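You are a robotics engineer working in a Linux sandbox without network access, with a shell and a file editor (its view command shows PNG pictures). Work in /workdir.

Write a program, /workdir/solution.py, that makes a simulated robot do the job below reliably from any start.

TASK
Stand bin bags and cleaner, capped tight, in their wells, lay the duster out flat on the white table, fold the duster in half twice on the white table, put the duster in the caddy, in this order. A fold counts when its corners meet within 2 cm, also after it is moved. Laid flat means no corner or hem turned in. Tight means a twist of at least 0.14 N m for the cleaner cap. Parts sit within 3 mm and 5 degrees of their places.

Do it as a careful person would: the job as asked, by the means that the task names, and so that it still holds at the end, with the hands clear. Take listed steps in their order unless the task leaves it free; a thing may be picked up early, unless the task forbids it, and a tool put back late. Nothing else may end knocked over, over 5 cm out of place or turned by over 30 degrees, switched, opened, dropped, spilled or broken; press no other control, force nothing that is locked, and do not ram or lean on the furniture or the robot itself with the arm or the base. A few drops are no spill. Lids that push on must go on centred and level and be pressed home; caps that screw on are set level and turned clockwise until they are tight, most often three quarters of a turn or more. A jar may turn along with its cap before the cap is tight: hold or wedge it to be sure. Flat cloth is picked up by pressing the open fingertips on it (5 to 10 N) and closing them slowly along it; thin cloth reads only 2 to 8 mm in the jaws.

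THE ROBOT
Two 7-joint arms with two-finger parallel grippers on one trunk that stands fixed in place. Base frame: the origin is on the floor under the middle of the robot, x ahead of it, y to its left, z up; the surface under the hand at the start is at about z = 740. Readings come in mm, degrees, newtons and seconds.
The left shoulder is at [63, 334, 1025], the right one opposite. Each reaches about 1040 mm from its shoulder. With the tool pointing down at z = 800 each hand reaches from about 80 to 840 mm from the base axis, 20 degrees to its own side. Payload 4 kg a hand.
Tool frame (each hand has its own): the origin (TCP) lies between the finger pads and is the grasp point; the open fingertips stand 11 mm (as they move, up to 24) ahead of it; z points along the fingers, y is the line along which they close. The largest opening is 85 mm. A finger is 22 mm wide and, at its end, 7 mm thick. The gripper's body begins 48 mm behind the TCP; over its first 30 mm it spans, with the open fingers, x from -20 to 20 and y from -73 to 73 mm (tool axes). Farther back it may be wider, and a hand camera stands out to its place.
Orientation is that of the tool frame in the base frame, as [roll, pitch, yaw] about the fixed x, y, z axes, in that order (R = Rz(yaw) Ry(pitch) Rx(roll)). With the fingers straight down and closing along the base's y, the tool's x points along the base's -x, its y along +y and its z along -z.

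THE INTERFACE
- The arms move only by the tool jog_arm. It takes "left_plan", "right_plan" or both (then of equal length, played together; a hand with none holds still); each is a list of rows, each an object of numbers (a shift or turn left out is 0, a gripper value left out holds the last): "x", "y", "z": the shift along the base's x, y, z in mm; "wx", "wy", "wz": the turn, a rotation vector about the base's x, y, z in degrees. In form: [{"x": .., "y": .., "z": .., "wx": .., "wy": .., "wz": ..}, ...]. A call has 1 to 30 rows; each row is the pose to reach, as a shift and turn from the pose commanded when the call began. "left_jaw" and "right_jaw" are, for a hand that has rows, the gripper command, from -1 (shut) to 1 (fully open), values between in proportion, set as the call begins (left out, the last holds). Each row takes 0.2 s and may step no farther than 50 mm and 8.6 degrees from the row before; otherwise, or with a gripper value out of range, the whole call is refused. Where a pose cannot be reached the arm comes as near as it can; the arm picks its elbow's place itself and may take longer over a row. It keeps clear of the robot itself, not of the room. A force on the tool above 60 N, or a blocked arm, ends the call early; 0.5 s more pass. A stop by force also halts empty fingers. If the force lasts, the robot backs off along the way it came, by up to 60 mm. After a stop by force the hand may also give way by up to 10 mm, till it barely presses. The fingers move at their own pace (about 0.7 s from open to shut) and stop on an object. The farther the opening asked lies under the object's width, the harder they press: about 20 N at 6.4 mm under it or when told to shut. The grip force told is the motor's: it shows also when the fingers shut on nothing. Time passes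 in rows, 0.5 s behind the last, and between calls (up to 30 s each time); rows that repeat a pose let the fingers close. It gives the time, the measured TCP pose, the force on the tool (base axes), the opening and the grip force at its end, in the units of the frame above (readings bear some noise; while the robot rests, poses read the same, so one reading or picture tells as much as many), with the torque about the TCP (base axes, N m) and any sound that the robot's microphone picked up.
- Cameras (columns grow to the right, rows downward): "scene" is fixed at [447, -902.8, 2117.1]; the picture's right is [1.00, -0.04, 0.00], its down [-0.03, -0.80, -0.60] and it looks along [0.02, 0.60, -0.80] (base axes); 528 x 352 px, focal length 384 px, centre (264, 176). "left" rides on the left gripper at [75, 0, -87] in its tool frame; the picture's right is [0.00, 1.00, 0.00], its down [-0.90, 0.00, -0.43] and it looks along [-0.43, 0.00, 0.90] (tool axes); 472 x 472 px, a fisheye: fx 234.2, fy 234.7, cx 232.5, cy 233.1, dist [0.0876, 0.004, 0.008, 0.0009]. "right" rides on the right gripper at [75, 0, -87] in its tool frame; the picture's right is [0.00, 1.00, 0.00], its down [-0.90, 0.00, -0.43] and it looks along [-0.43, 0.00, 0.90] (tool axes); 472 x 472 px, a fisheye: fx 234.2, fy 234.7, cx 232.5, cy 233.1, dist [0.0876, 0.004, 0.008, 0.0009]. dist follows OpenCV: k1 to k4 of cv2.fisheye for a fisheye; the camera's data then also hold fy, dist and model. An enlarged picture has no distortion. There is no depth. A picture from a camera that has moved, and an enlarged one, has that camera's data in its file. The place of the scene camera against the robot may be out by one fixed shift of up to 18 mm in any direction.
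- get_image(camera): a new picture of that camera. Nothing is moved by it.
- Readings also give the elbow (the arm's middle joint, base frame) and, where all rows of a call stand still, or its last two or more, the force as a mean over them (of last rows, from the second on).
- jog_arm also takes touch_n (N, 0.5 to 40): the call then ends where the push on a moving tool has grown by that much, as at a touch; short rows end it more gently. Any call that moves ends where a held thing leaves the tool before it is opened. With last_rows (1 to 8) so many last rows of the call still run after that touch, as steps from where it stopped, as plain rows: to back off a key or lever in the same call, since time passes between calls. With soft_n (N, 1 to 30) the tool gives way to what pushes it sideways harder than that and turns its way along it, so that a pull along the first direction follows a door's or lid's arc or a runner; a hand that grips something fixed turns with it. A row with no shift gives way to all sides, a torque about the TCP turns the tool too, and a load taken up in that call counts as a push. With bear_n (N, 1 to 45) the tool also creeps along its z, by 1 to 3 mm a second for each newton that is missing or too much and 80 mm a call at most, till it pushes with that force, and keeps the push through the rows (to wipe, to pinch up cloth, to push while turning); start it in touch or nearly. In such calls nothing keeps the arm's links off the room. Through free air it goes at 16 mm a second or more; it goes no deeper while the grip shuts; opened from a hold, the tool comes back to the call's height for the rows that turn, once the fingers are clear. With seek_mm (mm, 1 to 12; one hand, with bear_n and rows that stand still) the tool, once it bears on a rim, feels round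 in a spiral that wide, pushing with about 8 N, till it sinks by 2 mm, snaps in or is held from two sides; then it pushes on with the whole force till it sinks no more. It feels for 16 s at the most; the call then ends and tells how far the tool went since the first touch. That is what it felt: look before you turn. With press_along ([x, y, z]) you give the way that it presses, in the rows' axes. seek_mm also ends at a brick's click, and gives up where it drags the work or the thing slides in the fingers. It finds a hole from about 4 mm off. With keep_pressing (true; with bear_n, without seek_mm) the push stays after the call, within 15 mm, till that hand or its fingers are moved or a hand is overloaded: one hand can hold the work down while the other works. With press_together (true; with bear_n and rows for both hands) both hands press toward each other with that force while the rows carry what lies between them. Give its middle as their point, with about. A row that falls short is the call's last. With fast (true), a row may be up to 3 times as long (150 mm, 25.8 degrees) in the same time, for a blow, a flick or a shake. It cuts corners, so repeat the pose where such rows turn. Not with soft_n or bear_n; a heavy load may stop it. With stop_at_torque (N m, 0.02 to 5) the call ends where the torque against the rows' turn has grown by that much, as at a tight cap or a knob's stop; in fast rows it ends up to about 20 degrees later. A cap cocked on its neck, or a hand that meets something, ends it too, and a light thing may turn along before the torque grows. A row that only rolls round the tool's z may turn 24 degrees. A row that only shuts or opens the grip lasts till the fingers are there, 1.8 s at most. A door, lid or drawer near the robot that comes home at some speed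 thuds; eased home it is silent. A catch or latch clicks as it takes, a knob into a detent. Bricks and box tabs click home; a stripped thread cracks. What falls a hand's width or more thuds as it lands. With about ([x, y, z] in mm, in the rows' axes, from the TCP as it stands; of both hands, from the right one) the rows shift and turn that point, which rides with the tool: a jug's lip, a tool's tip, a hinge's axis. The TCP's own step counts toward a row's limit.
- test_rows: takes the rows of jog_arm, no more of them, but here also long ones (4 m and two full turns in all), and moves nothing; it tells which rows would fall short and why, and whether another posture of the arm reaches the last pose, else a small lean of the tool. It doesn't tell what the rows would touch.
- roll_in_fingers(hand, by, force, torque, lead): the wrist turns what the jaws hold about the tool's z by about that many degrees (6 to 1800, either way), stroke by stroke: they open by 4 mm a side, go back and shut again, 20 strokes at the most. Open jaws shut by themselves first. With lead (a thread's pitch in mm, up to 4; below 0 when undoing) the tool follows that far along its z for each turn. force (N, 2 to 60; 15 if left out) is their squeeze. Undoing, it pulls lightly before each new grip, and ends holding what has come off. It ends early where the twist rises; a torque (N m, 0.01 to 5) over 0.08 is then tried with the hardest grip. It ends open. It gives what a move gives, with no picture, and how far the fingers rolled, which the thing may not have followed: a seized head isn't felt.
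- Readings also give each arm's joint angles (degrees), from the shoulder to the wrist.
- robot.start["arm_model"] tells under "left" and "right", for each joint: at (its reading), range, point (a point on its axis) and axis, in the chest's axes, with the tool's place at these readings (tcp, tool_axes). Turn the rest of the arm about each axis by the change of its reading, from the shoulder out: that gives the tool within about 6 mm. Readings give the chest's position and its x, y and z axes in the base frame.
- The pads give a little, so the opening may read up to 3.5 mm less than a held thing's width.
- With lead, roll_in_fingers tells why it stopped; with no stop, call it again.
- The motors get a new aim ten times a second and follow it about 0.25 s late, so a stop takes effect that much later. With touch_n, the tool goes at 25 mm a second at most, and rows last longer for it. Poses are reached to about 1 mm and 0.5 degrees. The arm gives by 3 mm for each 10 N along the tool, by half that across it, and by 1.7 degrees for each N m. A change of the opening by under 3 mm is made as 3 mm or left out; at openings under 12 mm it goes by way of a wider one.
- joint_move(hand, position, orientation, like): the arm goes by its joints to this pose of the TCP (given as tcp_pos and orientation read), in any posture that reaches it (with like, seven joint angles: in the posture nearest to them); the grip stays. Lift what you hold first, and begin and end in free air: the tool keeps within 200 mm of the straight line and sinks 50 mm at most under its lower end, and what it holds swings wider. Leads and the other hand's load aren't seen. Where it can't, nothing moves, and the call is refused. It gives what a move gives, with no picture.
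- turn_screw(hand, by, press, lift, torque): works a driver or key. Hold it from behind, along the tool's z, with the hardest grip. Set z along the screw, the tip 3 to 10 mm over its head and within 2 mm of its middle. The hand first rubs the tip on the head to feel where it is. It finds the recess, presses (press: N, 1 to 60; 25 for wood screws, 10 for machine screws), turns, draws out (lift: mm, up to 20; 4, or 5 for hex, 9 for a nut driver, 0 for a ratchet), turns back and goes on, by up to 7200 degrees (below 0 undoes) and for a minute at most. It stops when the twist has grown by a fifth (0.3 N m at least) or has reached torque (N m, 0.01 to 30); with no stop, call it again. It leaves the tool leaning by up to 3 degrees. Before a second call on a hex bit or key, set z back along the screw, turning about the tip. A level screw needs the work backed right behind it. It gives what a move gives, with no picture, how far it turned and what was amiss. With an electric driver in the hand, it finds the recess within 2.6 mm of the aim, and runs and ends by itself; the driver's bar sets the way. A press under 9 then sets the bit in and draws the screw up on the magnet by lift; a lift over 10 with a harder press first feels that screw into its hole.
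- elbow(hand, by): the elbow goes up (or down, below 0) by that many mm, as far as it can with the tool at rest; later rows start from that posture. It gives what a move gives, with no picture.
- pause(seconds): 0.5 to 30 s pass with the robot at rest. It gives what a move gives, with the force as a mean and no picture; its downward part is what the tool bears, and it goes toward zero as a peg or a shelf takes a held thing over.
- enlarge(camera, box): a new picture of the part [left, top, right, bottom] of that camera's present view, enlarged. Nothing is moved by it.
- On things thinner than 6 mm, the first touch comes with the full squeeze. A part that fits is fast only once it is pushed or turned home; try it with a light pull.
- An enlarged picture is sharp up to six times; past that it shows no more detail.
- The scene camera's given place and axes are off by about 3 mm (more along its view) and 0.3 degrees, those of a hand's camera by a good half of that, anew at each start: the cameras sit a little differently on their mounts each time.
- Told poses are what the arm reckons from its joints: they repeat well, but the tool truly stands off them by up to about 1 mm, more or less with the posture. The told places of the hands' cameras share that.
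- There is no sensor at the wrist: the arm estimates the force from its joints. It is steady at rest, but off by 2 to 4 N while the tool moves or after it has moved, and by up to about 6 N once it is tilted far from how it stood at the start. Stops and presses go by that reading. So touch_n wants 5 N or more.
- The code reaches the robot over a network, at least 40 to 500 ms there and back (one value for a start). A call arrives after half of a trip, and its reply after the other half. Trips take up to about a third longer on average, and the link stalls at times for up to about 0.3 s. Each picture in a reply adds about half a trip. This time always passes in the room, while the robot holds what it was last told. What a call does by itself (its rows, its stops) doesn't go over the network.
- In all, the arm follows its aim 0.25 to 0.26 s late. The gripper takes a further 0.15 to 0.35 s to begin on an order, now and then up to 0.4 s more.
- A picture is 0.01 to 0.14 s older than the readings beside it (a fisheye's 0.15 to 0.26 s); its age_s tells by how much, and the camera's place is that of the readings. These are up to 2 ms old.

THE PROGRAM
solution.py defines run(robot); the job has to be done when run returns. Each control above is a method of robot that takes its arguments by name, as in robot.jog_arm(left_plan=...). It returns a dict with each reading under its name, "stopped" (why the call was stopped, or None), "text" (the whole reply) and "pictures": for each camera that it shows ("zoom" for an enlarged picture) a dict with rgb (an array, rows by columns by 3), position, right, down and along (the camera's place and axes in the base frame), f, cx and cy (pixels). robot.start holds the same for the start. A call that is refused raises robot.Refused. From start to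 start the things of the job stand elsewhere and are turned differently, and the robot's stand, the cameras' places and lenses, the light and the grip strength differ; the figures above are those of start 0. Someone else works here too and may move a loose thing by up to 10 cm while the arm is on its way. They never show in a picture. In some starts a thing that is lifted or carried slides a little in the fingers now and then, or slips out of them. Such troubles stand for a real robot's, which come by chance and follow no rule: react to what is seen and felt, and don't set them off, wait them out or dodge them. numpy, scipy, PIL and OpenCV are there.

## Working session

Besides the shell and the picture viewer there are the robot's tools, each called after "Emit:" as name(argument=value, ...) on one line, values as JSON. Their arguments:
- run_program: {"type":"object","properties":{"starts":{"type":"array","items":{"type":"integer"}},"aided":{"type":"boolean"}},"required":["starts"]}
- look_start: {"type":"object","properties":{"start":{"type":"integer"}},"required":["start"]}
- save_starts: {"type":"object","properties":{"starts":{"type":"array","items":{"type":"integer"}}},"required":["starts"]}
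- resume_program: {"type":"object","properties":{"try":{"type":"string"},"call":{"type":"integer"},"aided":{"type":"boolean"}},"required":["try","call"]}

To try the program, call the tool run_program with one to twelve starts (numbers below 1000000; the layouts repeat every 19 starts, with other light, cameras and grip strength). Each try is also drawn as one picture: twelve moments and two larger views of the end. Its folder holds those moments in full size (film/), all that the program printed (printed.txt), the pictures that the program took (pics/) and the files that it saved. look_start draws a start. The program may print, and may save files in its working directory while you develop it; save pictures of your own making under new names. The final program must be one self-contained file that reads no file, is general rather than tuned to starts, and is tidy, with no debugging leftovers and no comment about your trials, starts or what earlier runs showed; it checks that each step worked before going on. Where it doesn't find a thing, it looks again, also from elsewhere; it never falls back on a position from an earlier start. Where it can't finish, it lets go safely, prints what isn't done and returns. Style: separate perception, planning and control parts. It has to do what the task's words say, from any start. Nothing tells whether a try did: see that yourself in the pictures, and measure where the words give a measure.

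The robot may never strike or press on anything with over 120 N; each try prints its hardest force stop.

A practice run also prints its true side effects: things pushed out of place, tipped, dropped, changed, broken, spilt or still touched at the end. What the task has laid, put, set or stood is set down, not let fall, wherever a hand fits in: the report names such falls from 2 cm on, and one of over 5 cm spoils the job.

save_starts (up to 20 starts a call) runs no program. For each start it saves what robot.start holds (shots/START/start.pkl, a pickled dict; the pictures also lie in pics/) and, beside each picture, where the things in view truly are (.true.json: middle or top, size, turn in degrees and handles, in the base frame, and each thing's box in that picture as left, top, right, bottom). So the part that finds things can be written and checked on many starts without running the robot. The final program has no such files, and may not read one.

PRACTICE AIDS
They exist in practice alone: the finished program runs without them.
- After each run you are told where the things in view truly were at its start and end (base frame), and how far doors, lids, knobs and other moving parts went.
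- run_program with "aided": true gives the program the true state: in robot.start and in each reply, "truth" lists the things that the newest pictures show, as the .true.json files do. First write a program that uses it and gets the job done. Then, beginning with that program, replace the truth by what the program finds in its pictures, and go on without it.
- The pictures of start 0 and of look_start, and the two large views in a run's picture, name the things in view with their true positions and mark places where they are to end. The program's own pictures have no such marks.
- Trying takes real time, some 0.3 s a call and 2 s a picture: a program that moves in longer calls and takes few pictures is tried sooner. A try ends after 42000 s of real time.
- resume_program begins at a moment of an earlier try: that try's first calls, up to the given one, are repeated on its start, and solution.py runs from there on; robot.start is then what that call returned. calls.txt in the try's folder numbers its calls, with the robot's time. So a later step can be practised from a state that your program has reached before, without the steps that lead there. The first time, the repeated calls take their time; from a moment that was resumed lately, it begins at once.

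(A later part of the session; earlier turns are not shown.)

```bash
cd /workdir && cat src/f_cloth_planning.py src/g_control.py
```

```text
# ----------------------------------------------------------------------
# Pinches on the duster
# ----------------------------------------------------------------------

@dataclass(frozen=True)
class Stack:
    """How so many layers are pinched.

    The inner finger presses on them `bite` in from their edge.  The outer one, lower by `drop`,
    sweeps the edge in till it stands between the pads as a ridge about `ridge` wide.
    """
    layers: int
    bite: float
    drop: float
    ridge: float

    @property
    def opening(self):
        return self.bite + 8

    @property
    def top(self):
        return TABLE_Z + 2 + 4 * self.layers


SINGLE, DOUBLE, HEAP = Stack(1, 44, 0, 6), Stack(2, 54, 4, 10), Stack(6, 44, 0, 10)
CORNER_INSET = 22.0


@dataclass(frozen=True)
class Pinch:
    """A hand's pinch with its inner finger on `pin`; `inward` points from the outer finger to it."""
    hand: str
    pin: np.ndarray
    inward: np.ndarray
    yaw: float
    stack: Stack = SINGLE
    tilt: float = 0.0
    centred: bool = False

    @staticmethod
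    def on_edge(hand, edge, inward, yaw=None, stack=SINGLE):
        yaw = yaw_closing_along(hand, edge, inward) if yaw is None else yaw
        return Pinch(hand, edge + inward * stack.bite, inward, yaw, stack)

    def pose(self, opening, z):
        """The pose at that opening, with the inner fingertip on the pin at the height z."""
        lean = math.asin(min(self.stack.drop / (opening + 7), 0.38))
        to_middle = np.append(self.inward * math.cos(lean), math.sin(lean)) * -opening / 2 * (not self.centred)
        return Pose(at_height(self.pin, z) + to_middle, self.yaw,
                    self.inward * math.degrees(lean) + left_of(self.inward) * self.tilt).backed(tips_ahead(opening))

    @property
    def start(self):
        return self.pose(self.stack.opening, self.stack.top)

    def possible(self, table, caddy, most_strain=6):
        return (table.holds(self.pin - self.inward * self.stack.bite, 6)
                and abs(self.yaw - easy_yaw(self.hand, self.pin)) < 160
                and clearance(self.start, self.stack.opening, {}, caddy) > 4
                and strain(self.hand, self.start) <= most_strain)


def flat_middle(table, caddy):
    """Where the duster is laid out: beside the caddy and as near as both hands work well."""
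    return vec(max(table.low[0] + 20, 310), caddy.middle[1] + CADDY_SIZE[1] / 2 + 50) + DUSTER_SIDE / 2


def hem_point(run, distance):
    """The point so far along a line that has the cloth on its left, and the way into the cloth."""
    index = round(distance / RUN_STEP)
    inward = left_of(unit(run[min(index + 7, len(run) - 1)] - run[max(index - 7, 0)]))
    return run[index] + inward * 2, inward


def run_length(run):
    return (len(run) - 1) * RUN_STEP


@dataclass
class Spread:
    """Two pinches on one hem, `span` apart along it; the cloth is to trail toward `side` * x."""
    pinches: dict
    span: float
    side: int

    @property
    def chord(self):
        return self.pinches["left"].pin - self.pinches["right"].pin

    @property
    def turn(self):
        return wrap(90 - heading(self.chord))

    def end_yaw(self, hand):
        pinch = self.pinches[hand]
        return pinch.yaw + self.turn + wrap(heading(vec(self.side, 0)) - heading(pinch.inward) - self.turn)

    def spare_room(self, middle):
        """The gap between the hands where they are nearest; none if a wrist would come to its end."""
        room = min(norm(self.chord), self.span)
        for hand, way in zip(HANDS, (1, -1)):
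            if abs(self.end_yaw(hand) - easy_yaw(hand, middle + vec(-100, way * 100))) > 160:
                return 0.0
            room -= 55 if direction(self.end_yaw(hand) + 180)[1] * way > 0 else 100
        return room

    def ways(self, middle):
        """Lift the duster till it hangs from the taut hem, then lay it down, drawing it along."""
        bite = SINGLE.bite
        end = middle + vec(self.side * (bite - DUSTER_SIDE / 2), (DUSTER_SIDE - 2 * CORNER_INSET - self.span) / 4)
        start = (self.pinches["left"].pin + self.pinches["right"].pin) / 2
        hung = end + vec(self.side * (DUSTER_SIDE + 38), 0)
        ways = {}
        for hand, way in zip(HANDS, (1, -1)):
            yaw, end_yaw = self.pinches[hand].yaw, self.end_yaw(hand)
            ways[hand] = []
            for share, height in ((0, 70), (0.2, 170), (0.4, 240), (0.6, 290), (0.8, 330), (1, 330)):
                width = norm(self.chord) + (self.span - 3 - norm(self.chord)) * share
                aside = direction(heading(self.chord) + self.turn * share) * way * width / 2
                tips = at_height(start + (hung - start) * share + aside, TABLE_Z + height)
                ways[hand].append(tips_pose(hand, tips, yaw + (end_yaw - yaw) * share))
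            for to_go, height in ((DUSTER_SIDE + 38, 286), (DUSTER_SIDE - 50, 248), (76, 36), (0, 10)):
                tips = at_height(end + vec(self.side * to_go, 0) + aside, TABLE_Z + height)
                ways[hand].append(tips_pose(hand, tips, end_yaw))
        return ways


def plan_spread(runs, table, caddy, chance, least_turn):
    """The widest two-handed hold on a hem that has to turn by `least_turn`; None if none is wide enough."""
    middle = flat_middle(table, caddy)
    best, best_worth = None, 0.0
    for run in runs:
        luck = chance.uniform(0, 25)
        for insets in product(CORNER_INSET + 2 + vec(0, 25, 50, 80), repeat=2):
            span = run_length(run) - sum(insets)
            if span < 125 or span > DUSTER_SIDE - 30 or span + luck < best_worth:
                continue
            ends = [hem_point(run, insets[0]), hem_point(run, run_length(run) - insets[1])]
            for side, *flips in product((1, -1), (0, 180, -180), (0, 180, -180)):
                spread = Spread({hand: Pinch.on_edge(hand, *end, yaw_closing_along(hand, *end) + flip)
                                 for hand, end, flip in zip(HANDS, ends[::side], flips)}, span, side)
                room = spread.spare_room(middle)
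                worth = span + luck - abs(spread.turn) / 6 - max(60 - room, 0) / 4
                if (worth > best_worth and room > 15 and least_turn <= abs(spread.turn) < 95
                        and all(pinch.possible(table, caddy) for pinch in spread.pinches.values())):
                    best, best_worth = spread, worth
    return best


def plan_trail(view, table, caddy, chance):
    """A left-handed pinch, at a corner if there is one, and the yaw at which the cloth trails from it."""
    options = []
    for run in view.hem_runs():
        length = run_length(run)
        for tip, distance, aslant in ((run[0], CORNER_INSET, 45), (run[-1], length - CORNER_INSET, -45)):
            edge, inward = hem_point(run, distance)
            at_corner = view.corners_near(tip, direction(heading(inward) - aslant), 10)
            options.append((min(length, 120) + 100 * bool(at_corner), edge, inward, aslant, SINGLE))
    outline = view.outline()
    for distance in np.arange(20, run_length(outline) - 20, 40):
        edge, inward = hem_point(outline, distance)
        options.append((norm(edge - outline.mean(0)) / 4, edge, inward, 0, DOUBLE))
    for _, edge, inward, aslant, stack in sorted(options, key=lambda option: chance.uniform(0, 70) - option[0]):
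        turn = wrap(-90 + aslant - heading(inward))
        pinch = Pinch.on_edge("left", edge, inward, yaw_closing_along("left", edge, inward, turn), stack)
        if pinch.possible(table, caddy, most_strain=15):
            return pinch, turn
    return None


def trail_way(pinch, turn, middle):
    """Lift the duster till it hangs free, then lay it down, drawing it away from the caddy."""
    x = middle[0] - 20
    stops = [(x, middle[1] + 60, 330), (x, middle[1] - 110, 420), (x, middle[1] + 140, 90), (x, middle[1] + 230, 10)]
    return ([tips_pose("left", at_height(pinch.pin, TABLE_Z + 110), pinch.yaw)]
            + [tips_pose("left", vec(x, y, TABLE_Z + height), pinch.yaw + turn) for x, y, height in stops])


def tray_pinch(view, caddy):
    """A right-handed pinch on the duster where it lies in the tray; None if it does not lie there."""
    places = view.place(np.argwhere(view.morph(view.mask, cv2.MORPH_ERODE, 36)))
    distances = np.linalg.norm(places - caddy.place(0, 62), axis=1)
    if not len(places) or distances.min() > 58:
        return None
    across = -left_of(caddy.to_tray)
    return Pinch("right", places[distances.argmin()], across, heading(across) + 270, HEAP, centred=True)


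def fetch_way(pinch, middle):
    """Lift the duster out of the tray till it hangs free, and lay it on the table."""
    stops = [(pinch.pin, 340), (middle + vec(-60, -30), 340), (middle + vec(-60, -30), 200), (middle, 25)]
    return [tips_pose("right", at_height(place, TABLE_Z + height), pinch.yaw) for place, height in stops]


# ----------------------------------------------------------------------
# Ways of the two folds and into the tray
# ----------------------------------------------------------------------

RIDGE = Stack(1, 36, 0, 6)
DRAPE_LEAN = 50.0
OVERHANG = 30.0
END_SKEW = 28.0
FLIP_SHORTFALL = 2.0
PULLED_DIAGONALS = (422.0, 444.0)


def smoothing_strokes(corners):
    """Pairs of strokes, {hand: (place, shift)}, that pull the flat duster taut along each diagonal.

    The second pair pulls a little more.  That shifts the upper half to the right in the first fold,
    and so gives the lower half some of the length that it needs to go round it in the second one.
    """
    pairs = []
    for left, right, length in zip((2, 3), (0, 1), PULLED_DIAGONALS):
        diagonal = corners[left] - corners[right]
        out, pull = unit(diagonal), np.clip(length - norm(diagonal), 6, 40) / 2
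        pairs.append({"left": (corners[left] - out * 36, out * pull), "right": (corners[right] + out * 36, -out * pull)})
    return pairs


def ridge_pinches(corners):
    """Pinches on both ends of the flat duster's middle line."""
    ends = {"left": (corners[2] + corners[3]) / 2, "right": (corners[0] + corners[1]) / 2}
    left = unit(ends["left"] - ends["right"])
    return {hand: Pinch(hand, ends[hand] - side * left * 12, -left_of(left), heading(left) + 90 + 90 * side,
                        RIDGE, centred=True)
            for hand, side in zip(HANDS, (1, -1))}


def strip_edge(table, caddy):
    """Where the middle of the open edge, the far one, is to lie after the first fold."""
    return vec(max(table.low[0] + 175, 560), flat_middle(table, caddy)[1] + 40)


def ridge_ways(pinches, edge):
    """Lift the middle line till both halves hang together, then lay them down with their ends at `edge`."""
    start = (pinches["left"].pin + pinches["right"].pin) / 2
    chord = pinches["left"].pin - pinches["right"].pin
    turn = wrap(90 - heading(chord))
    ways = {}
    for (hand, pinch), side in zip(pinches.items(), (1, -1)):
        lifted = pinch.pin + (edge - start) * vec(0, 0.4)
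        ways[hand] = [tips_pose(hand, at_height(lifted, TABLE_Z + 160), pinch.yaw)]
        for along, height, lean in ((54, 150, 1), (54, 128, 1), (4, 105, 1), (-46, 75, 0.8), (-86, 40, 0.6),
                                    (-116, 12, 0.5), (-126, 10, 0)):
            tips = at_height(edge + vec(along, side * norm(chord) / 2), TABLE_Z + height)
            ways[hand].append(tips_pose(hand, tips, pinch.yaw + turn, (lean * DRAPE_LEAN, 0)))
    return ways


def end_pose(tips, left, pitch):
    """The left hand holding the strip's end flat; at a pitch over 0 its fingers point to the right."""
    yaw = heading(left) + 90
    swing = turn_matrix(np.append(left_of(left), 0) * pitch) @ turn_matrix(np.append(left, 0) * -END_SKEW)
    return Pose.from_axes(tips, swing @ Pose(tips, yaw).axes, yaw).backed(tips_ahead(0))


def flip_way(strip, table, inset):
    """From a grip on the strip's overhanging left end, an arch that turns this end over onto the right one."""
    corner = strip.corner(1, 1)
    start = vec((corner - strip.ahead * inset)[0], table.high[1] + 7, TABLE_Z + 5)
    depth, bite = np.array([strip.ahead, strip.left]) @ (corner - start[:2])
    goal = at_height(strip.corner(1, -1) - strip.ahead * depth + strip.left * (bite + FLIP_SHORTFALL), TABLE_Z + 29)
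    way = []
    for share in np.linspace(0, 1, 13):
        gone = (share + 1 - math.cos(math.pi * share)) / 3
        tips = start + (goal - start) * gone + vec(0, 0, 95 * math.sin(math.pi * share))
        way.append(end_pose(tips, strip.left, 58 - 118 * ramp(share, 0, 0.85)))
    return way


def overhang_place(table):
    """Where the folded duster's open corner stands out over the table's near edge, for the left hand."""
    return vec(table.low[0] - OVERHANG, min(table.high[1] - 25, 515))


CLAMP_HEADING = -75.0


def clamp_pose(tips, lean, turn=0.0, roll=0.0):
    """The left hand, reaching in from the left with one finger over the other till it is rolled."""
    way = CLAMP_HEADING + turn
    return Pose(tips, way + 270 + roll, direction(way) * lean).backed(tips_ahead(0))


def tray_way(clamped, caddy):
    """Lift the duster by its corners till it hangs, take it over the tray and lay it down, drawing it along."""
    way = [clamp_pose(at_height(clamped + vec(x, y), TABLE_Z + height), lean, roll=roll)
           for x, y, height, lean, roll in ((3, 0, 30, 66, 8), (22, -8, 80, 60, 27), (50, -25, 130, 54, 44),
                                            (80, -45, 225, 48, 55))]
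    turn = heading(caddy.to_tray) - 100
    ahead, left = direction(turn), direction(turn + 90)
    end = caddy.tray - ahead * 60 + left * 22
    return way + [clamp_pose(at_height(end + ahead * x + left * y, TABLE_Z + height), lean, turn, roll)
                  for x, y, height, lean, roll in ((115, -48, 225, 48, 55), (115, -48, 170, 48, 55),
                                                   (98, -38, 138, 48, 50), (68, -22, 106, 48, 41),
                                                   (38, -10, 78, 53, 27), (12, -2, 52, 55, 11), (0, 0, 38, 55, 0))]


# ======================================================================
# Control
# ======================================================================

FULLY_OPEN = 85.0
MOST_ROWS = 30


class Trouble(Exception):
    """A step did not work; the message says what was seen or felt."""


class Lost(Trouble):
    """A thing shows in none of the looks for it."""


class Rig:
    """The robot's two hands and their cameras, moved and aimed in the base frame."""

    def __init__(self, robot):
        self.robot = robot
        self.reading = dict(robot.start)
        self.lenses = {}
        self.gains = {}
        self.camera_error = {hand: np.zeros(3) for hand in HANDS}

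    def call(self, name, **arguments):
        try:
            reply = getattr(self.robot, name)(**arguments)
        except self.robot.Refused as refusal:
            raise Trouble(f"the robot refused {name} ({refusal})") from refusal
        self.reading.update(reply)
        return reply

    # Readings

    def point(self, hand):
        return vec(*self.reading[hand + "_tcp_pos"])

    def axes(self, hand):
        return Rotation.from_euler("xyz", self.reading[hand + "_orientation"], degrees=True).as_matrix()

    def pose(self, hand):
        last_joint = self.reading[hand + "_joint angles"][6] * (-1 if hand == "left" else 1)
        return Pose.from_axes(self.point(hand), self.axes(hand), easy_yaw(hand, self.point(hand)) + last_joint)

    def opening(self, hand):
        return self.reading[hand + "_opening"]

    def force(self, hand):
        return vec(*self.reading[hand + "_wrist_force"])

    def twist(self, hand):
        return self.reading[hand + "_ft_torque"][2]

    # Moves

    @staticmethod
    def _jaws(hands, opening):
        if opening is None:
            return {}
        return {hand + "_jaw": float(np.clip(2 * opening / FULLY_OPEN - 1, -1, 1)) for hand in hands}

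    @staticmethod
    def _row(base, pose):
        values = (*(pose.point - base.point), *turn_between(base.axes, pose.axes))
        return {key: round(float(value), 3) for key, value in zip(("x", "y", "z", "wx", "wy", "wz"), values)}

    def move(self, goals, step=45.0, opening=None, hold=0, **options):
        """Take each hand through its goals, `step` mm a row; tell whether nothing cut the move short."""
        goals = {hand: way if isinstance(way, list) else [way] for hand, way in goals.items()}
        legs = max(len(way) for way in goals.values())
        rows = plan_rows({hand: self.pose(hand) for hand in goals}, goals, np.broadcast_to(step, legs))
        rows = {hand: poses + poses[-1:] * hold for hand, poses in rows.items()}
        for first in range(0, max(map(len, rows.values())) - 1, MOST_ROWS):
            plans = {hand + "_plan": [self._row(poses[first], pose)
                                      for pose in poses[first + 1:first + 1 + MOST_ROWS]]
                     for hand, poses in rows.items()}
            reply = self.call("jog_arm", **plans, **self._jaws(goals, opening), **options)
            if reply["stopped"] or "out of reach" in reply["text"]:
                return False
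        return True

    def insist(self, goals, **options):
        """Move, and go on if cloth that slides off the fingers has ended the call."""
        return self.move(goals, **options) or self.move(goals, **options)

    def aim(self, hand, pose):
        """Go to the pose, and correct what is left of the arm's error."""
        pose = within_reach(hand, pose)
        for _ in range(3):
            self.move({hand: pose})
            if norm(self.point(hand) - pose.point) < 0.4 and norm(turn_between(self.axes(hand), pose.axes)) < 0.25:
                return

    def travel(self, hand, pose, height, **options):
        """Go to the pose by way of at least that height."""
        now = self.pose(hand)
        return self.move({hand: [now.at(max(now.point[2], height)), pose.at(max(pose.point[2], height)), pose]},
                         **options)

    def stay(self, hands, rows, opening=None, **options):
        plans = {hand + "_plan": [{"z": 0.0}] * rows for hand in hands}
        return self.call("jog_arm", **plans, **self._jaws(hands, opening), **options)

    def bear(self, hands, force):
        """Creep down till each hand presses with about that force and sinks no more."""
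        for _ in range(6):
            heights = {hand: self.point(hand)[2] for hand in hands}
            self.stay(hands, 4, bear_n=force, press_along=[0, 0, -1])
            if all(self.force(hand)[2] > force - 3 and self.point(hand)[2] > z - 1.5 for hand, z in heights.items()):
                return

    def roll(self, hand, angle, **options):
        """Turn the hand about the upright, anticlockwise seen from above."""
        steps = math.ceil(abs(angle) / (10 if options else 20))
        rows = [{"wz": angle * (step + 1) / steps} for step in range(steps)]
        return self.call("jog_arm", **{hand + "_plan": rows + rows[-1:]}, **options)

    def unwind(self, hand, pose):
        """Go to the pose: by the joints, with the elbow up and the wrist untwisted, or else straight."""
        side = -1 if hand == "left" else 1
        like = [side * heading(outward(hand, pose.point)), 20, 0, 85, 0, 75,
                side * (pose.yaw - easy_yaw(hand, pose.point))]
        orientation = Rotation.from_matrix(pose.axes).as_euler("xyz", degrees=True)
        try:
            self.call("joint_move", hand=hand, position=pose.point.tolist(), orientation=orientation.tolist(),
                      like=[float(angle) for angle in like])
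        except Trouble:
            self.move({hand: pose})

    # Pictures

    def picture(self, hand):
        data = self.call("get_image", camera=hand)["pictures"][hand]
        to_tool = self.axes(hand).T
        self.lenses[hand] = (data, to_tool @ (data["position"] - self.point(hand)),
                             {key: to_tool @ data[key] for key in ("right", "down", "along")})
        if hand not in self.gains:
            self.gains[hand] = colour_gains(data["rgb"])
        return self._camera(hand, data)

    def _camera(self, hand, data):
        return Camera({**data, "rgb": data["rgb"] * self.gains[hand],
                       "position": data["position"] - self.axes(hand) @ self.camera_error[hand]})

    def rescale(self, hand, scale, distance):
        """Allow for the camera's showing things `scale` times their size from that far above."""
        self.camera_error[hand][2] += distance * (1 / scale - 1)

    def close_up(self, hand, centre, half):
        """An enlarged picture of the level square round `centre`; None if that is out of view."""
        if hand not in self.lenses:
            self.picture(hand)
        data, mount, axes = self.lenses[hand]
        tool = self.axes(hand)
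        lens = Camera({**data, "position": self.point(hand) + tool @ mount,
                       **{key: tool @ axis for key, axis in axes.items()}})
        square = vec((1, 1, 0), (1, -1, 0), (-1, 1, 0), (-1, -1, 0), (1, 0, 0), (-1, 0, 0), (0, 1, 0), (0, -1, 0))
        pixels = lens.project(centre + square * np.append(np.broadcast_to(half, 2), 0))
        size = vec(*lens.rgb.shape[1::-1])
        low, high = np.clip(pixels.min(0), 20, size - 20), np.clip(pixels.max(0), 20, size - 20)
        if (high - low).min() < 12:
            return None
        box = [int(low[0]), int(low[1]), math.ceil(high[0]), math.ceil(high[1])]
        return self.enlarged(hand, box)

    def enlarged(self, hand, box):
        if hand not in self.lenses:
            self.picture(hand)
        return self._camera(hand, self.call("enlarge", camera=hand, box=box)["pictures"]["zoom"])
```

```bash
cd /workdir && cat src/h_things.py
```

```text
# ----------------------------------------------------------------------
# Looking round
# ----------------------------------------------------------------------

CLEAR_Z = 960.0
CADDY_VIEW = 305.0
REST = {"left": Pose(vec(400, 540, 1050), 200.0), "right": Pose(vec(430, -400, 1050), 180.0)}


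class Scene:
    """What has been seen on the table, and the looks that find it."""

    def __init__(self, rig):
        self.rig = rig
        self.table = None
        self.caddy = None
        self.standing = {}
        self.lying = {}
        self.load = None

    def without(self, *things):
        return {thing: top for thing, top in self.standing.items() if thing not in things}

    def go(self, pose, opening=None):
        """Take the right hand to the pose over whatever stands in the way, and check its load."""
        if not self.load:
            self.rig.travel("right", pose, CLEAR_Z, opening=opening, hold=1)
            return
        height = passing_height(self.rig.pose("right"), pose, self.load, self.standing, self.caddy)
        self.rig.travel("right", pose, height, step=30, hold=1)
        self.check_load()

    def check_load(self):
        if self.rig.opening("right") < self.load.width - 6:
            thing, self.load = self.load.thing, None
            self.rig.stay(["right"], 2, opening=self.rig.opening("right") + 10)
            raise Trouble(f"the {thing.name} is not between the fingers")

    def look_from(self, target, distance, yaw=180.0):
        if self.load:
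            distance = max(distance, WELL_RIM_Z + 20 + self.load.hang - CAMERA_ON_TOOL[2] - target[2])
        self.go(viewing_pose("right", target, distance, yaw), opening=FULLY_OPEN)

    def locate_table(self):
        for place in ((430, 300), (370, 420), (470, 500), (330, 340)):
            self.rig.move({"left": Pose(vec(*place, 1050), 180.0)}, hold=1)
            self.table = find_table(self.rig.picture("left"))
            if self.table:
                self.rig.move({"left": REST["left"]})
                return
        raise Trouble("the white table's edges were not found")

    def locate_caddy(self):
        """Find the caddy from above its middle, where its rim is its outline."""
        spots = [self.table.low + spot for spot in vec((290, 300), (290, 550), (400, 200), (150, 350))]
        middle = self.caddy.middle if self.caddy else spots.pop(0)
        for _ in range(8):
            target = at_height(middle, CADDY_RIM_Z)
            self.look_from(target, CADDY_VIEW)
            outline = blue_patch([self.rig.picture("right"), self.rig.close_up("right", target, (135, 175))],
                                 self.table)
            if outline is None:
                if not spots:
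                    break
                middle = spots.pop(0)
                continue
            caddy, middle = fit_caddy(outline), (outline.min(0) + outline.max(0)) / 2
            if caddy and norm(caddy.middle - target[:2]) < 70:
                self.caddy = caddy
                return
        raise Trouble("the caddy was not found")

    def top_of(self, thing, near, yaw=180.0, reach=25.0):
        """The middle of the thing's top, seen from straight above; None if it is not near there."""
        for look in range(4):
            self.look_from(near, 175, yaw)
            camera = self.rig.close_up("right", near, reach + thing.radius)
            top, clearness = find_rims(camera, thing, near, reach)
            if clearness > 0.5 and norm(top - near) < 5:
                return top
            if clearness > 0.35 and norm(top - near) >= 5:
                near, reach = top, 12.0
            elif look == 0 or clearness > 0.35:
                yaw += 40 if yaw < 200 else -40
            else:
                break
        return None

    def locate_well(self, well):
        """The well's rim, seen with the hand over the tray."""
        for _ in range(3):
            near = at_height(self.caddy.place(*WELL_PLACES[well]), WELL_RIM_Z)
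            top = self.top_of(well, near, heading(self.caddy.to_tray), reach=14.0)
            if top is not None:
                return top
            self.locate_caddy()
        raise Trouble(f"the {well.name} was not found")

    def calibrate_camera(self):
        """Measure how far the right camera's view is off, by the caddy's size and one well seen from two sides."""
        self.rig.rescale("right", self.caddy.scale, CADDY_VIEW)
        first = self.locate_well(SMALL_WELL)
        first_axes = self.rig.axes("right")
        second = self.top_of(SMALL_WELL, first, self.rig.pose("right").yaw + 170, reach=16.0)
        if second is not None:
            error = np.linalg.solve((first_axes - self.rig.axes("right"))[:2, :2], (first - second)[:2])
            if norm(error) < 9:
                self.rig.camera_error["right"] += np.append(error, 0)

    def side_views(self, depth, places):
        """Slanting views to both sides from each place along the table, `depth` in from its near edge."""
        views = []
        for along in places:
            self.look_from(at_height(self.table.low + vec(depth, along), TABLE_Z), 320)
            views += [SideView(self.rig.enlarged("right", box), self.table)
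                      for box in ([25, 30, 255, 260], [215, 30, 445, 260])]
        return views

    def survey(self, things):
        """Find the things, standing or lying, looking from more places while one is missing."""
        self.standing = self.without(*things)
        self.lying = {}
        area = self.table.low, self.table.low + vec(520, 820)
        views = []
        for depth, places in ((170, (80, 250, 420, 590)), (330, (650, 450, 250, 80)), (90, (160, 340, 520, 720))):
            views += self.side_views(depth, places)
            things = [thing for thing in things if not self._stands(thing, likely_places(views, thing, *area))
                      and not self._lies(thing, likely_places(views[-8:], thing, *area,
                                                              level_axes(range(0, 360, 15)), step=6.0))]
            if not things:
                return
        raise Lost(f"the {things[0].name} was not found on the table")

    def _stands(self, thing, places):
        for match, middle, _ in places[:3]:
            top = self.top_of(thing, at_height(middle, TABLE_Z + thing.height)) if match > 0.3 else None
            if top is not None:
                self.standing[thing] = top
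                return True
        return False

    def _lies(self, thing, places):
        return any(match > 0.25 and self.sees_lying(thing, middle) for match, middle, _ in places[:3])

    def sees_lying(self, thing, near):
        """Whether the thing, seen from straight above, lies on its side near there."""
        for _ in range(3):
            self.look_from(near, 260)
            views = [SideView(self.rig.close_up("right", near, 120), self.table)]
            _, middle, axis = likely_places(views, thing, near - 50, near + 50, level_axes(range(0, 360, 10)))[0]
            places = likely_places(views, thing, middle - 8, middle + 8,
                                   level_axes(heading(axis) + np.arange(-24, 25, 2)), step=1.0)
            places = [place for place in places if place[0] > max(places[0][0] - 0.04, 0.5)]
            if not places:
                return False
            middle, axis = (np.mean([place[part] for place in places], axis=0) for part in (1, 2))
            if norm(middle - near) < 20:
                self.lying[thing] = middle, unit(axis)
                return True
            near = middle
        return False

    def locate(self, thing):
        """The thing's top as it stands now, searched for anew if it has moved; None if it lies on its side."""
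        top = self.top_of(thing, self.standing[thing]) if thing in self.standing else None
        if top is not None:
            self.standing[thing] = top
        elif not (thing in self.lying and self.sees_lying(thing, self.lying[thing][0])):
            self.survey([thing])
        return self.standing.get(thing)


# ----------------------------------------------------------------------
# Bin bags and cleaner
# ----------------------------------------------------------------------

class Stowing:
    """Stands the bin bags and the cleaner, capped tight, in their wells."""

    LEAST_TWIST = 0.22

    def __init__(self, rig, scene):
        self.rig, self.scene = rig, scene

    def persist(self, step, *arguments, tries=5):
        """Do the step, and begin it anew with empty hands as long as it meets trouble."""
        for left in reversed(range(tries)):
            try:
                return step(*arguments)
            except Trouble as trouble:
                print(f"Trouble: {trouble}.")
                self.free_hands()
                if not left or isinstance(trouble, Lost):
                    raise

    def free_hands(self):
        rig = self.rig
        rig.move({"right": rig.pose("right").at(CLEAR_Z)}, step=30)
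        self.let_go_of_bottle()
        if self.scene.load:
            try:
                self.set_on_table(rig.point("right")[:2])
            except Trouble as trouble:
                print(f"Trouble: {trouble}.")

    # Picking and placing

    def pick(self, thing):
        rig, scene, hold = self.rig, self.scene, HOLDS[thing]
        top = self.upright_top(thing)
        opening = hold.width + 26
        pose = clearest_grasp("right", top + vec(0, 0, hold.hang - thing.height), opening, scene.without(thing),
                              scene.caddy)
        scene.go(pose.at(top[2] + 35), opening)
        rig.aim("right", pose.at(top[2] + 35))
        if not rig.move({"right": pose}, touch_n=10):
            raise Trouble(f"the fingers met something on their way round the {thing.name}")
        if not self.closes_on(hold.width):
            raise Trouble(f"the fingers did not close on the {thing.name}")
        scene.load = hold
        del scene.standing[thing]

    def closes_on(self, width):
        """Shut the right hand; if it holds nothing that wide, open it again and say so."""
        self.rig.stay(["right"], 3, opening=0)
        if abs(self.rig.opening("right") - width + 1) < 4:
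            return True
        self.rig.stay(["right"], 2, opening=width + 24)
        return False

    def lower(self, place, rim_z, floor_z):
        """Lower the load past `rim_z` till it stands on `floor_z`; tell whether it got over halfway."""
        rig, hang = self.rig, self.scene.load.hang
        above = Pose(at_height(place, rim_z + hang + 14), rig.pose("right").yaw)
        self.scene.go(above)
        rig.aim("right", above)
        for seek in (rim_z > floor_z, False):
            rig.move({"right": rig.pose("right").at(floor_z + hang + 1)}, touch_n=7, step=3)
            self.scene.check_load()
            rig.stay(["right"], 3, bear_n=6)
            if rig.point("right")[2] - hang < max((rim_z + floor_z) / 2, TABLE_Z + 12):
                return True
            if seek:
                rig.stay(["right"], 2, bear_n=10, seek_mm=6)
        return False

    def let_go(self, floor_z):
        rig, scene = self.rig, self.scene
        hold, scene.load = scene.load, None
        scene.standing[hold.thing] = at_height(rig.point("right"), floor_z + hold.thing.height)
        rig.stay(["right"], 2, opening=hold.width + 22)
        rig.move({"right": rig.pose("right").at(CLEAR_Z)}, step=30)

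    def set_on_table(self, wanted, room=100):
        scene = self.scene
        for _ in range(3):
            spot = free_spot(wanted, scene.table, scene.caddy, scene.standing, room)
            if self.lower(spot, TABLE_Z, TABLE_Z):
                break
            wanted = spot + vec(60, 40)
        self.let_go(TABLE_Z)

    def stand_in_well(self, thing, well):
        scene = self.scene
        self.pick(thing)
        rim = scene.locate_well(well)
        if not self.lower(rim, WELL_RIM_Z, CADDY_FLOOR_Z):
            raise Trouble(f"the {thing.name} did not go down into the {well.name}")
        self.let_go(CADDY_FLOOR_Z)
        self.check_well(thing, well)

    def check_well(self, thing, well):
        scene = self.scene
        top = scene.top_of(thing, scene.standing[thing], reach=12.0)
        scene.locate_caddy()
        if top is None or norm(top[:2] - scene.caddy.place(*WELL_PLACES[well])) > 10:
            raise Trouble(f"the {thing.name} is not seen upright in the {well.name}")

    # Things that have slipped and fallen over

    def upright_top(self, thing):
        """The thing's top, once it stands the right way up."""
        scene = self.scene
        for _ in range(5):
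            top = scene.locate(thing)
            if top is None:
                self.stand_up(thing)
            elif thing is CAP and shows_hollow(self.rig.close_up("right", top, 25), top):
                self.turn_cap_over(top)
            else:
                return top
        raise Trouble(f"the {thing.name} could not be stood up")

    def stand_up(self, thing):
        rig, scene = self.rig, self.scene
        site = tipping_site(scene.table, scene.caddy, scene.standing)
        self.shift_fallen(thing, *scene.lying.pop(thing), site)
        if not scene.sees_lying(thing, at_height(site, TABLE_Z + thing.radius)):
            raise Trouble(f"the {thing.name} is not where it was laid")
        middle, axis = scene.lying.pop(thing)
        if thing in (BOTTLE, CAPPED):
            label = middle + axis * (np.mean(thing.marked) - thing.height / 2)
            self.straddle(at_height(label - axis * 52, TABLE_Z + 27), axis, 2 * thing.radius)
            if self.closes_on(2 * thing.radius):
                rig.stay(["right"], 2, opening=2 * thing.radius + 24)
            else:
                middle, axis = 2 * label - middle, -axis
        grip_height = min(92.0, 0.76 * thing.height)
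        self.tip(thing, middle + axis * (grip_height - thing.height / 2), axis, grip_height)
        scene.standing[thing] = at_height(middle + axis * (grip_height - thing.height / 2), TABLE_Z + thing.height)

    def turn_cap_over(self, top):
        del self.scene.standing[CAP]
        site = tipping_site(self.scene.table, self.scene.caddy, self.scene.standing)
        self.shift_fallen(CAP, top, vec(0, 1, 0), site)
        self.tip(CAP, at_height(site, top[2] - 5), vec(0, -1, 0), CAP.radius)
        self.tip(CAP, at_height(site, TABLE_Z + CAP.radius), vec(0, -1, 0), CAP.height - 5)
        self.scene.standing[CAP] = at_height(site, top[2])

    def straddle(self, point, axis, width, then_turn=0.0):
        """Bring the open fingers down on both sides of something that runs along `axis`."""
        scene, easy = self.scene, easy_yaw("right", point) - then_turn / 2
        yaw = yaw_closing_along("right", point, left_of(axis), then_turn)
        poses = [Pose(point, yaw + flip) for flip in (0, 180, -180) if abs(yaw + flip - easy) < 165 - abs(then_turn) / 2]
        pose = max(poses, key=lambda pose: min(clearance(pose, width + 24, scene.standing, scene.caddy), 10))
        scene.go(pose.shifted(z=60), width + 24)
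        self.rig.move({"right": pose}, touch_n=12)

    def shift_fallen(self, thing, middle, axis, site):
        """Lay the thing along y on the site, where the hand can lean over it from either end."""
        rig, scene = self.rig, self.scene
        turn, width = wrap(90 - heading(axis), 180), 2 * thing.radius
        for aside in (0, 16, -16):
            self.straddle(at_height(middle + vec(-axis[1], axis[0], 0) * aside, TABLE_Z + 27), axis, width, turn)
            if self.closes_on(width):
                break
        else:
            raise Trouble(f"the fingers did not close on the fallen {thing.name}")
        scene.load = Hold(replace(thing, radius=thing.height / 2 + 10), 31, width)
        scene.go(Pose(at_height(site, TABLE_Z + 50), rig.pose("right").yaw + turn))
        scene.load = None
        self.put_down(TABLE_Z + 24, width)

    def tip(self, thing, point, axis, rest_height):
        """Turn the thing a quarter, so that the end toward `axis` comes up and `point` rests that high."""
        rig, width = self.rig, 2 * thing.radius
        yaw = yaw_closing_along("right", point, left_of(axis))
        before = Pose(point, yaw, -45 * axis[:2]).backed(12)
        after = Pose(at_height(point, TABLE_Z + rest_height + 25), yaw, 45 * axis[:2]).backed(12)
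        self.scene.go(before.backed(55), width + 24)
        rig.move({"right": before}, touch_n=12)
        if not self.closes_on(width):
            raise Trouble(f"the fingers did not close on the fallen {thing.name}")
        rig.move({"right": [before.at(after.point[2]), after]}, step=25, hold=1)
        self.put_down(after.point[2] - 28, width)

    def put_down(self, lowest, width):
        rig = self.rig
        rig.move({"right": rig.pose("right").at(lowest)}, touch_n=6, step=3)
        rig.stay(["right"], 2, opening=width + 24)
        clear = rig.pose("right").backed(55)
        rig.move({"right": [clear, clear.at(CLEAR_Z)]}, step=[15, 45])

    # The cap

    def cap_cleaner(self):
        """Stand the bottle where both hands reach it, hold it, set the cap on and turn it tight."""
        scene = self.scene
        if CAPPED not in scene.standing:
            wanted = vec(max(scene.table.low[0] + 90, 400), scene.caddy.middle[1] + 240)
            site = free_spot(wanted, scene.table, scene.caddy, scene.without(BOTTLE), 140)
            if BOTTLE not in scene.standing or norm(scene.standing[BOTTLE][:2] - site) > 30:
                self.pick(BOTTLE)
                self.set_on_table(site, 140)
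            self.pick(CAP)
            self.hold_bottle(BOTTLE)
            self.set_cap_on()
        else:
            self.hold_bottle(CAPPED)
        self.tighten_cap()
        self.let_go_of_bottle()

    def hold_bottle(self, bottle):
        rig, scene = self.rig, self.scene

        def seen():
            top = scene.top_of(bottle, scene.standing[bottle])
            if top is None:
                del scene.standing[bottle]
                raise Trouble("the bottle is not where it was set down")
            scene.standing[bottle] = top
            return side_hold(top)

        hold = seen()
        rig.move({"left": [Pose(at_height(hold.point + vec(0, 260, 0), CLEAR_Z), hold.yaw, hold.lean * 0.7),
                           hold.backed(75).shifted(z=60), hold.backed(75)]}, opening=FULLY_OPEN)
        hold = seen()
        rig.aim("left", hold.backed(70))
        if not rig.move({"left": hold}, touch_n=10):
            raise Trouble("the left hand met something on its way round the bottle")
        rig.stay(["left"], 3, opening=0)
        if abs(rig.opening("left") - 2 * bottle.radius + 2) > 4:
            raise Trouble("the left hand did not close on the bottle")
        seen()

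    def let_go_of_bottle(self):
        rig = self.rig
        pose = rig.pose("left")
        if norm(pose.lean) > 45:
            rig.stay(["left"], 2, opening=FULLY_OPEN)
            rig.move({"left": [pose.backed(75), pose.backed(75).shifted(y=60, z=120), REST["left"]]},
                     step=[20, 45, 45])

    def set_cap_on(self):
        rig, scene = self.rig, self.scene
        neck = scene.standing[BOTTLE]
        if not self.lower(neck, neck[2], neck[2] - 9):
            raise Trouble("the cap did not go down over the neck")
        rig.stay(["right"], 2, opening=50)
        scene.load = None
        del scene.standing[BOTTLE]
        scene.standing[CAPPED] = at_height(neck, TABLE_Z + CAPPED.height)

    def tighten_cap(self):
        """Turn the cap stroke by stroke till, twice running, it bears a twist well over the one asked for."""
        rig = self.rig
        top = self.scene.standing[CAPPED]
        grip = Pose(top + vec(0, 0, 8), easy_yaw("right", top) + 80)
        firm = 0
        for _ in range(12):
            if norm((rig.point("right") - top)[:2]) > 5:
                self.scene.go(grip.shifted(z=35), 56)
            rig.move({"right": grip}, opening=50)
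            rig.aim("right", grip)
            rig.stay(["right"], 2, opening=0)
            if abs(rig.opening("right") - 2 * CAP.radius) > 3:
                raise Trouble("the fingers did not close on the cap")
            rig.stay(["right"], 3, bear_n=8)
            start = rig.point("right")[2]
            rig.roll("right", -30 if firm else -160, bear_n=8, stop_at_torque=0.45)
            sunk = start - rig.point("right")[2]
            rig.roll("right", -8)
            borne = rig.twist("right") - rig.twist("left")
            rig.stay(["right"], 2, opening=50)
            twist = (borne - rig.twist("right") + rig.twist("left")) / 2
            firm = firm + 1 if twist > self.LEAST_TWIST else 0
            grip = grip.shifted(z=-min(max(sunk, 0), 1.5))
            if firm == 2:
                rig.move({"right": rig.pose("right").at(CLEAR_Z)}, step=30)
                return
        raise Trouble("the cap did not get tight")
```

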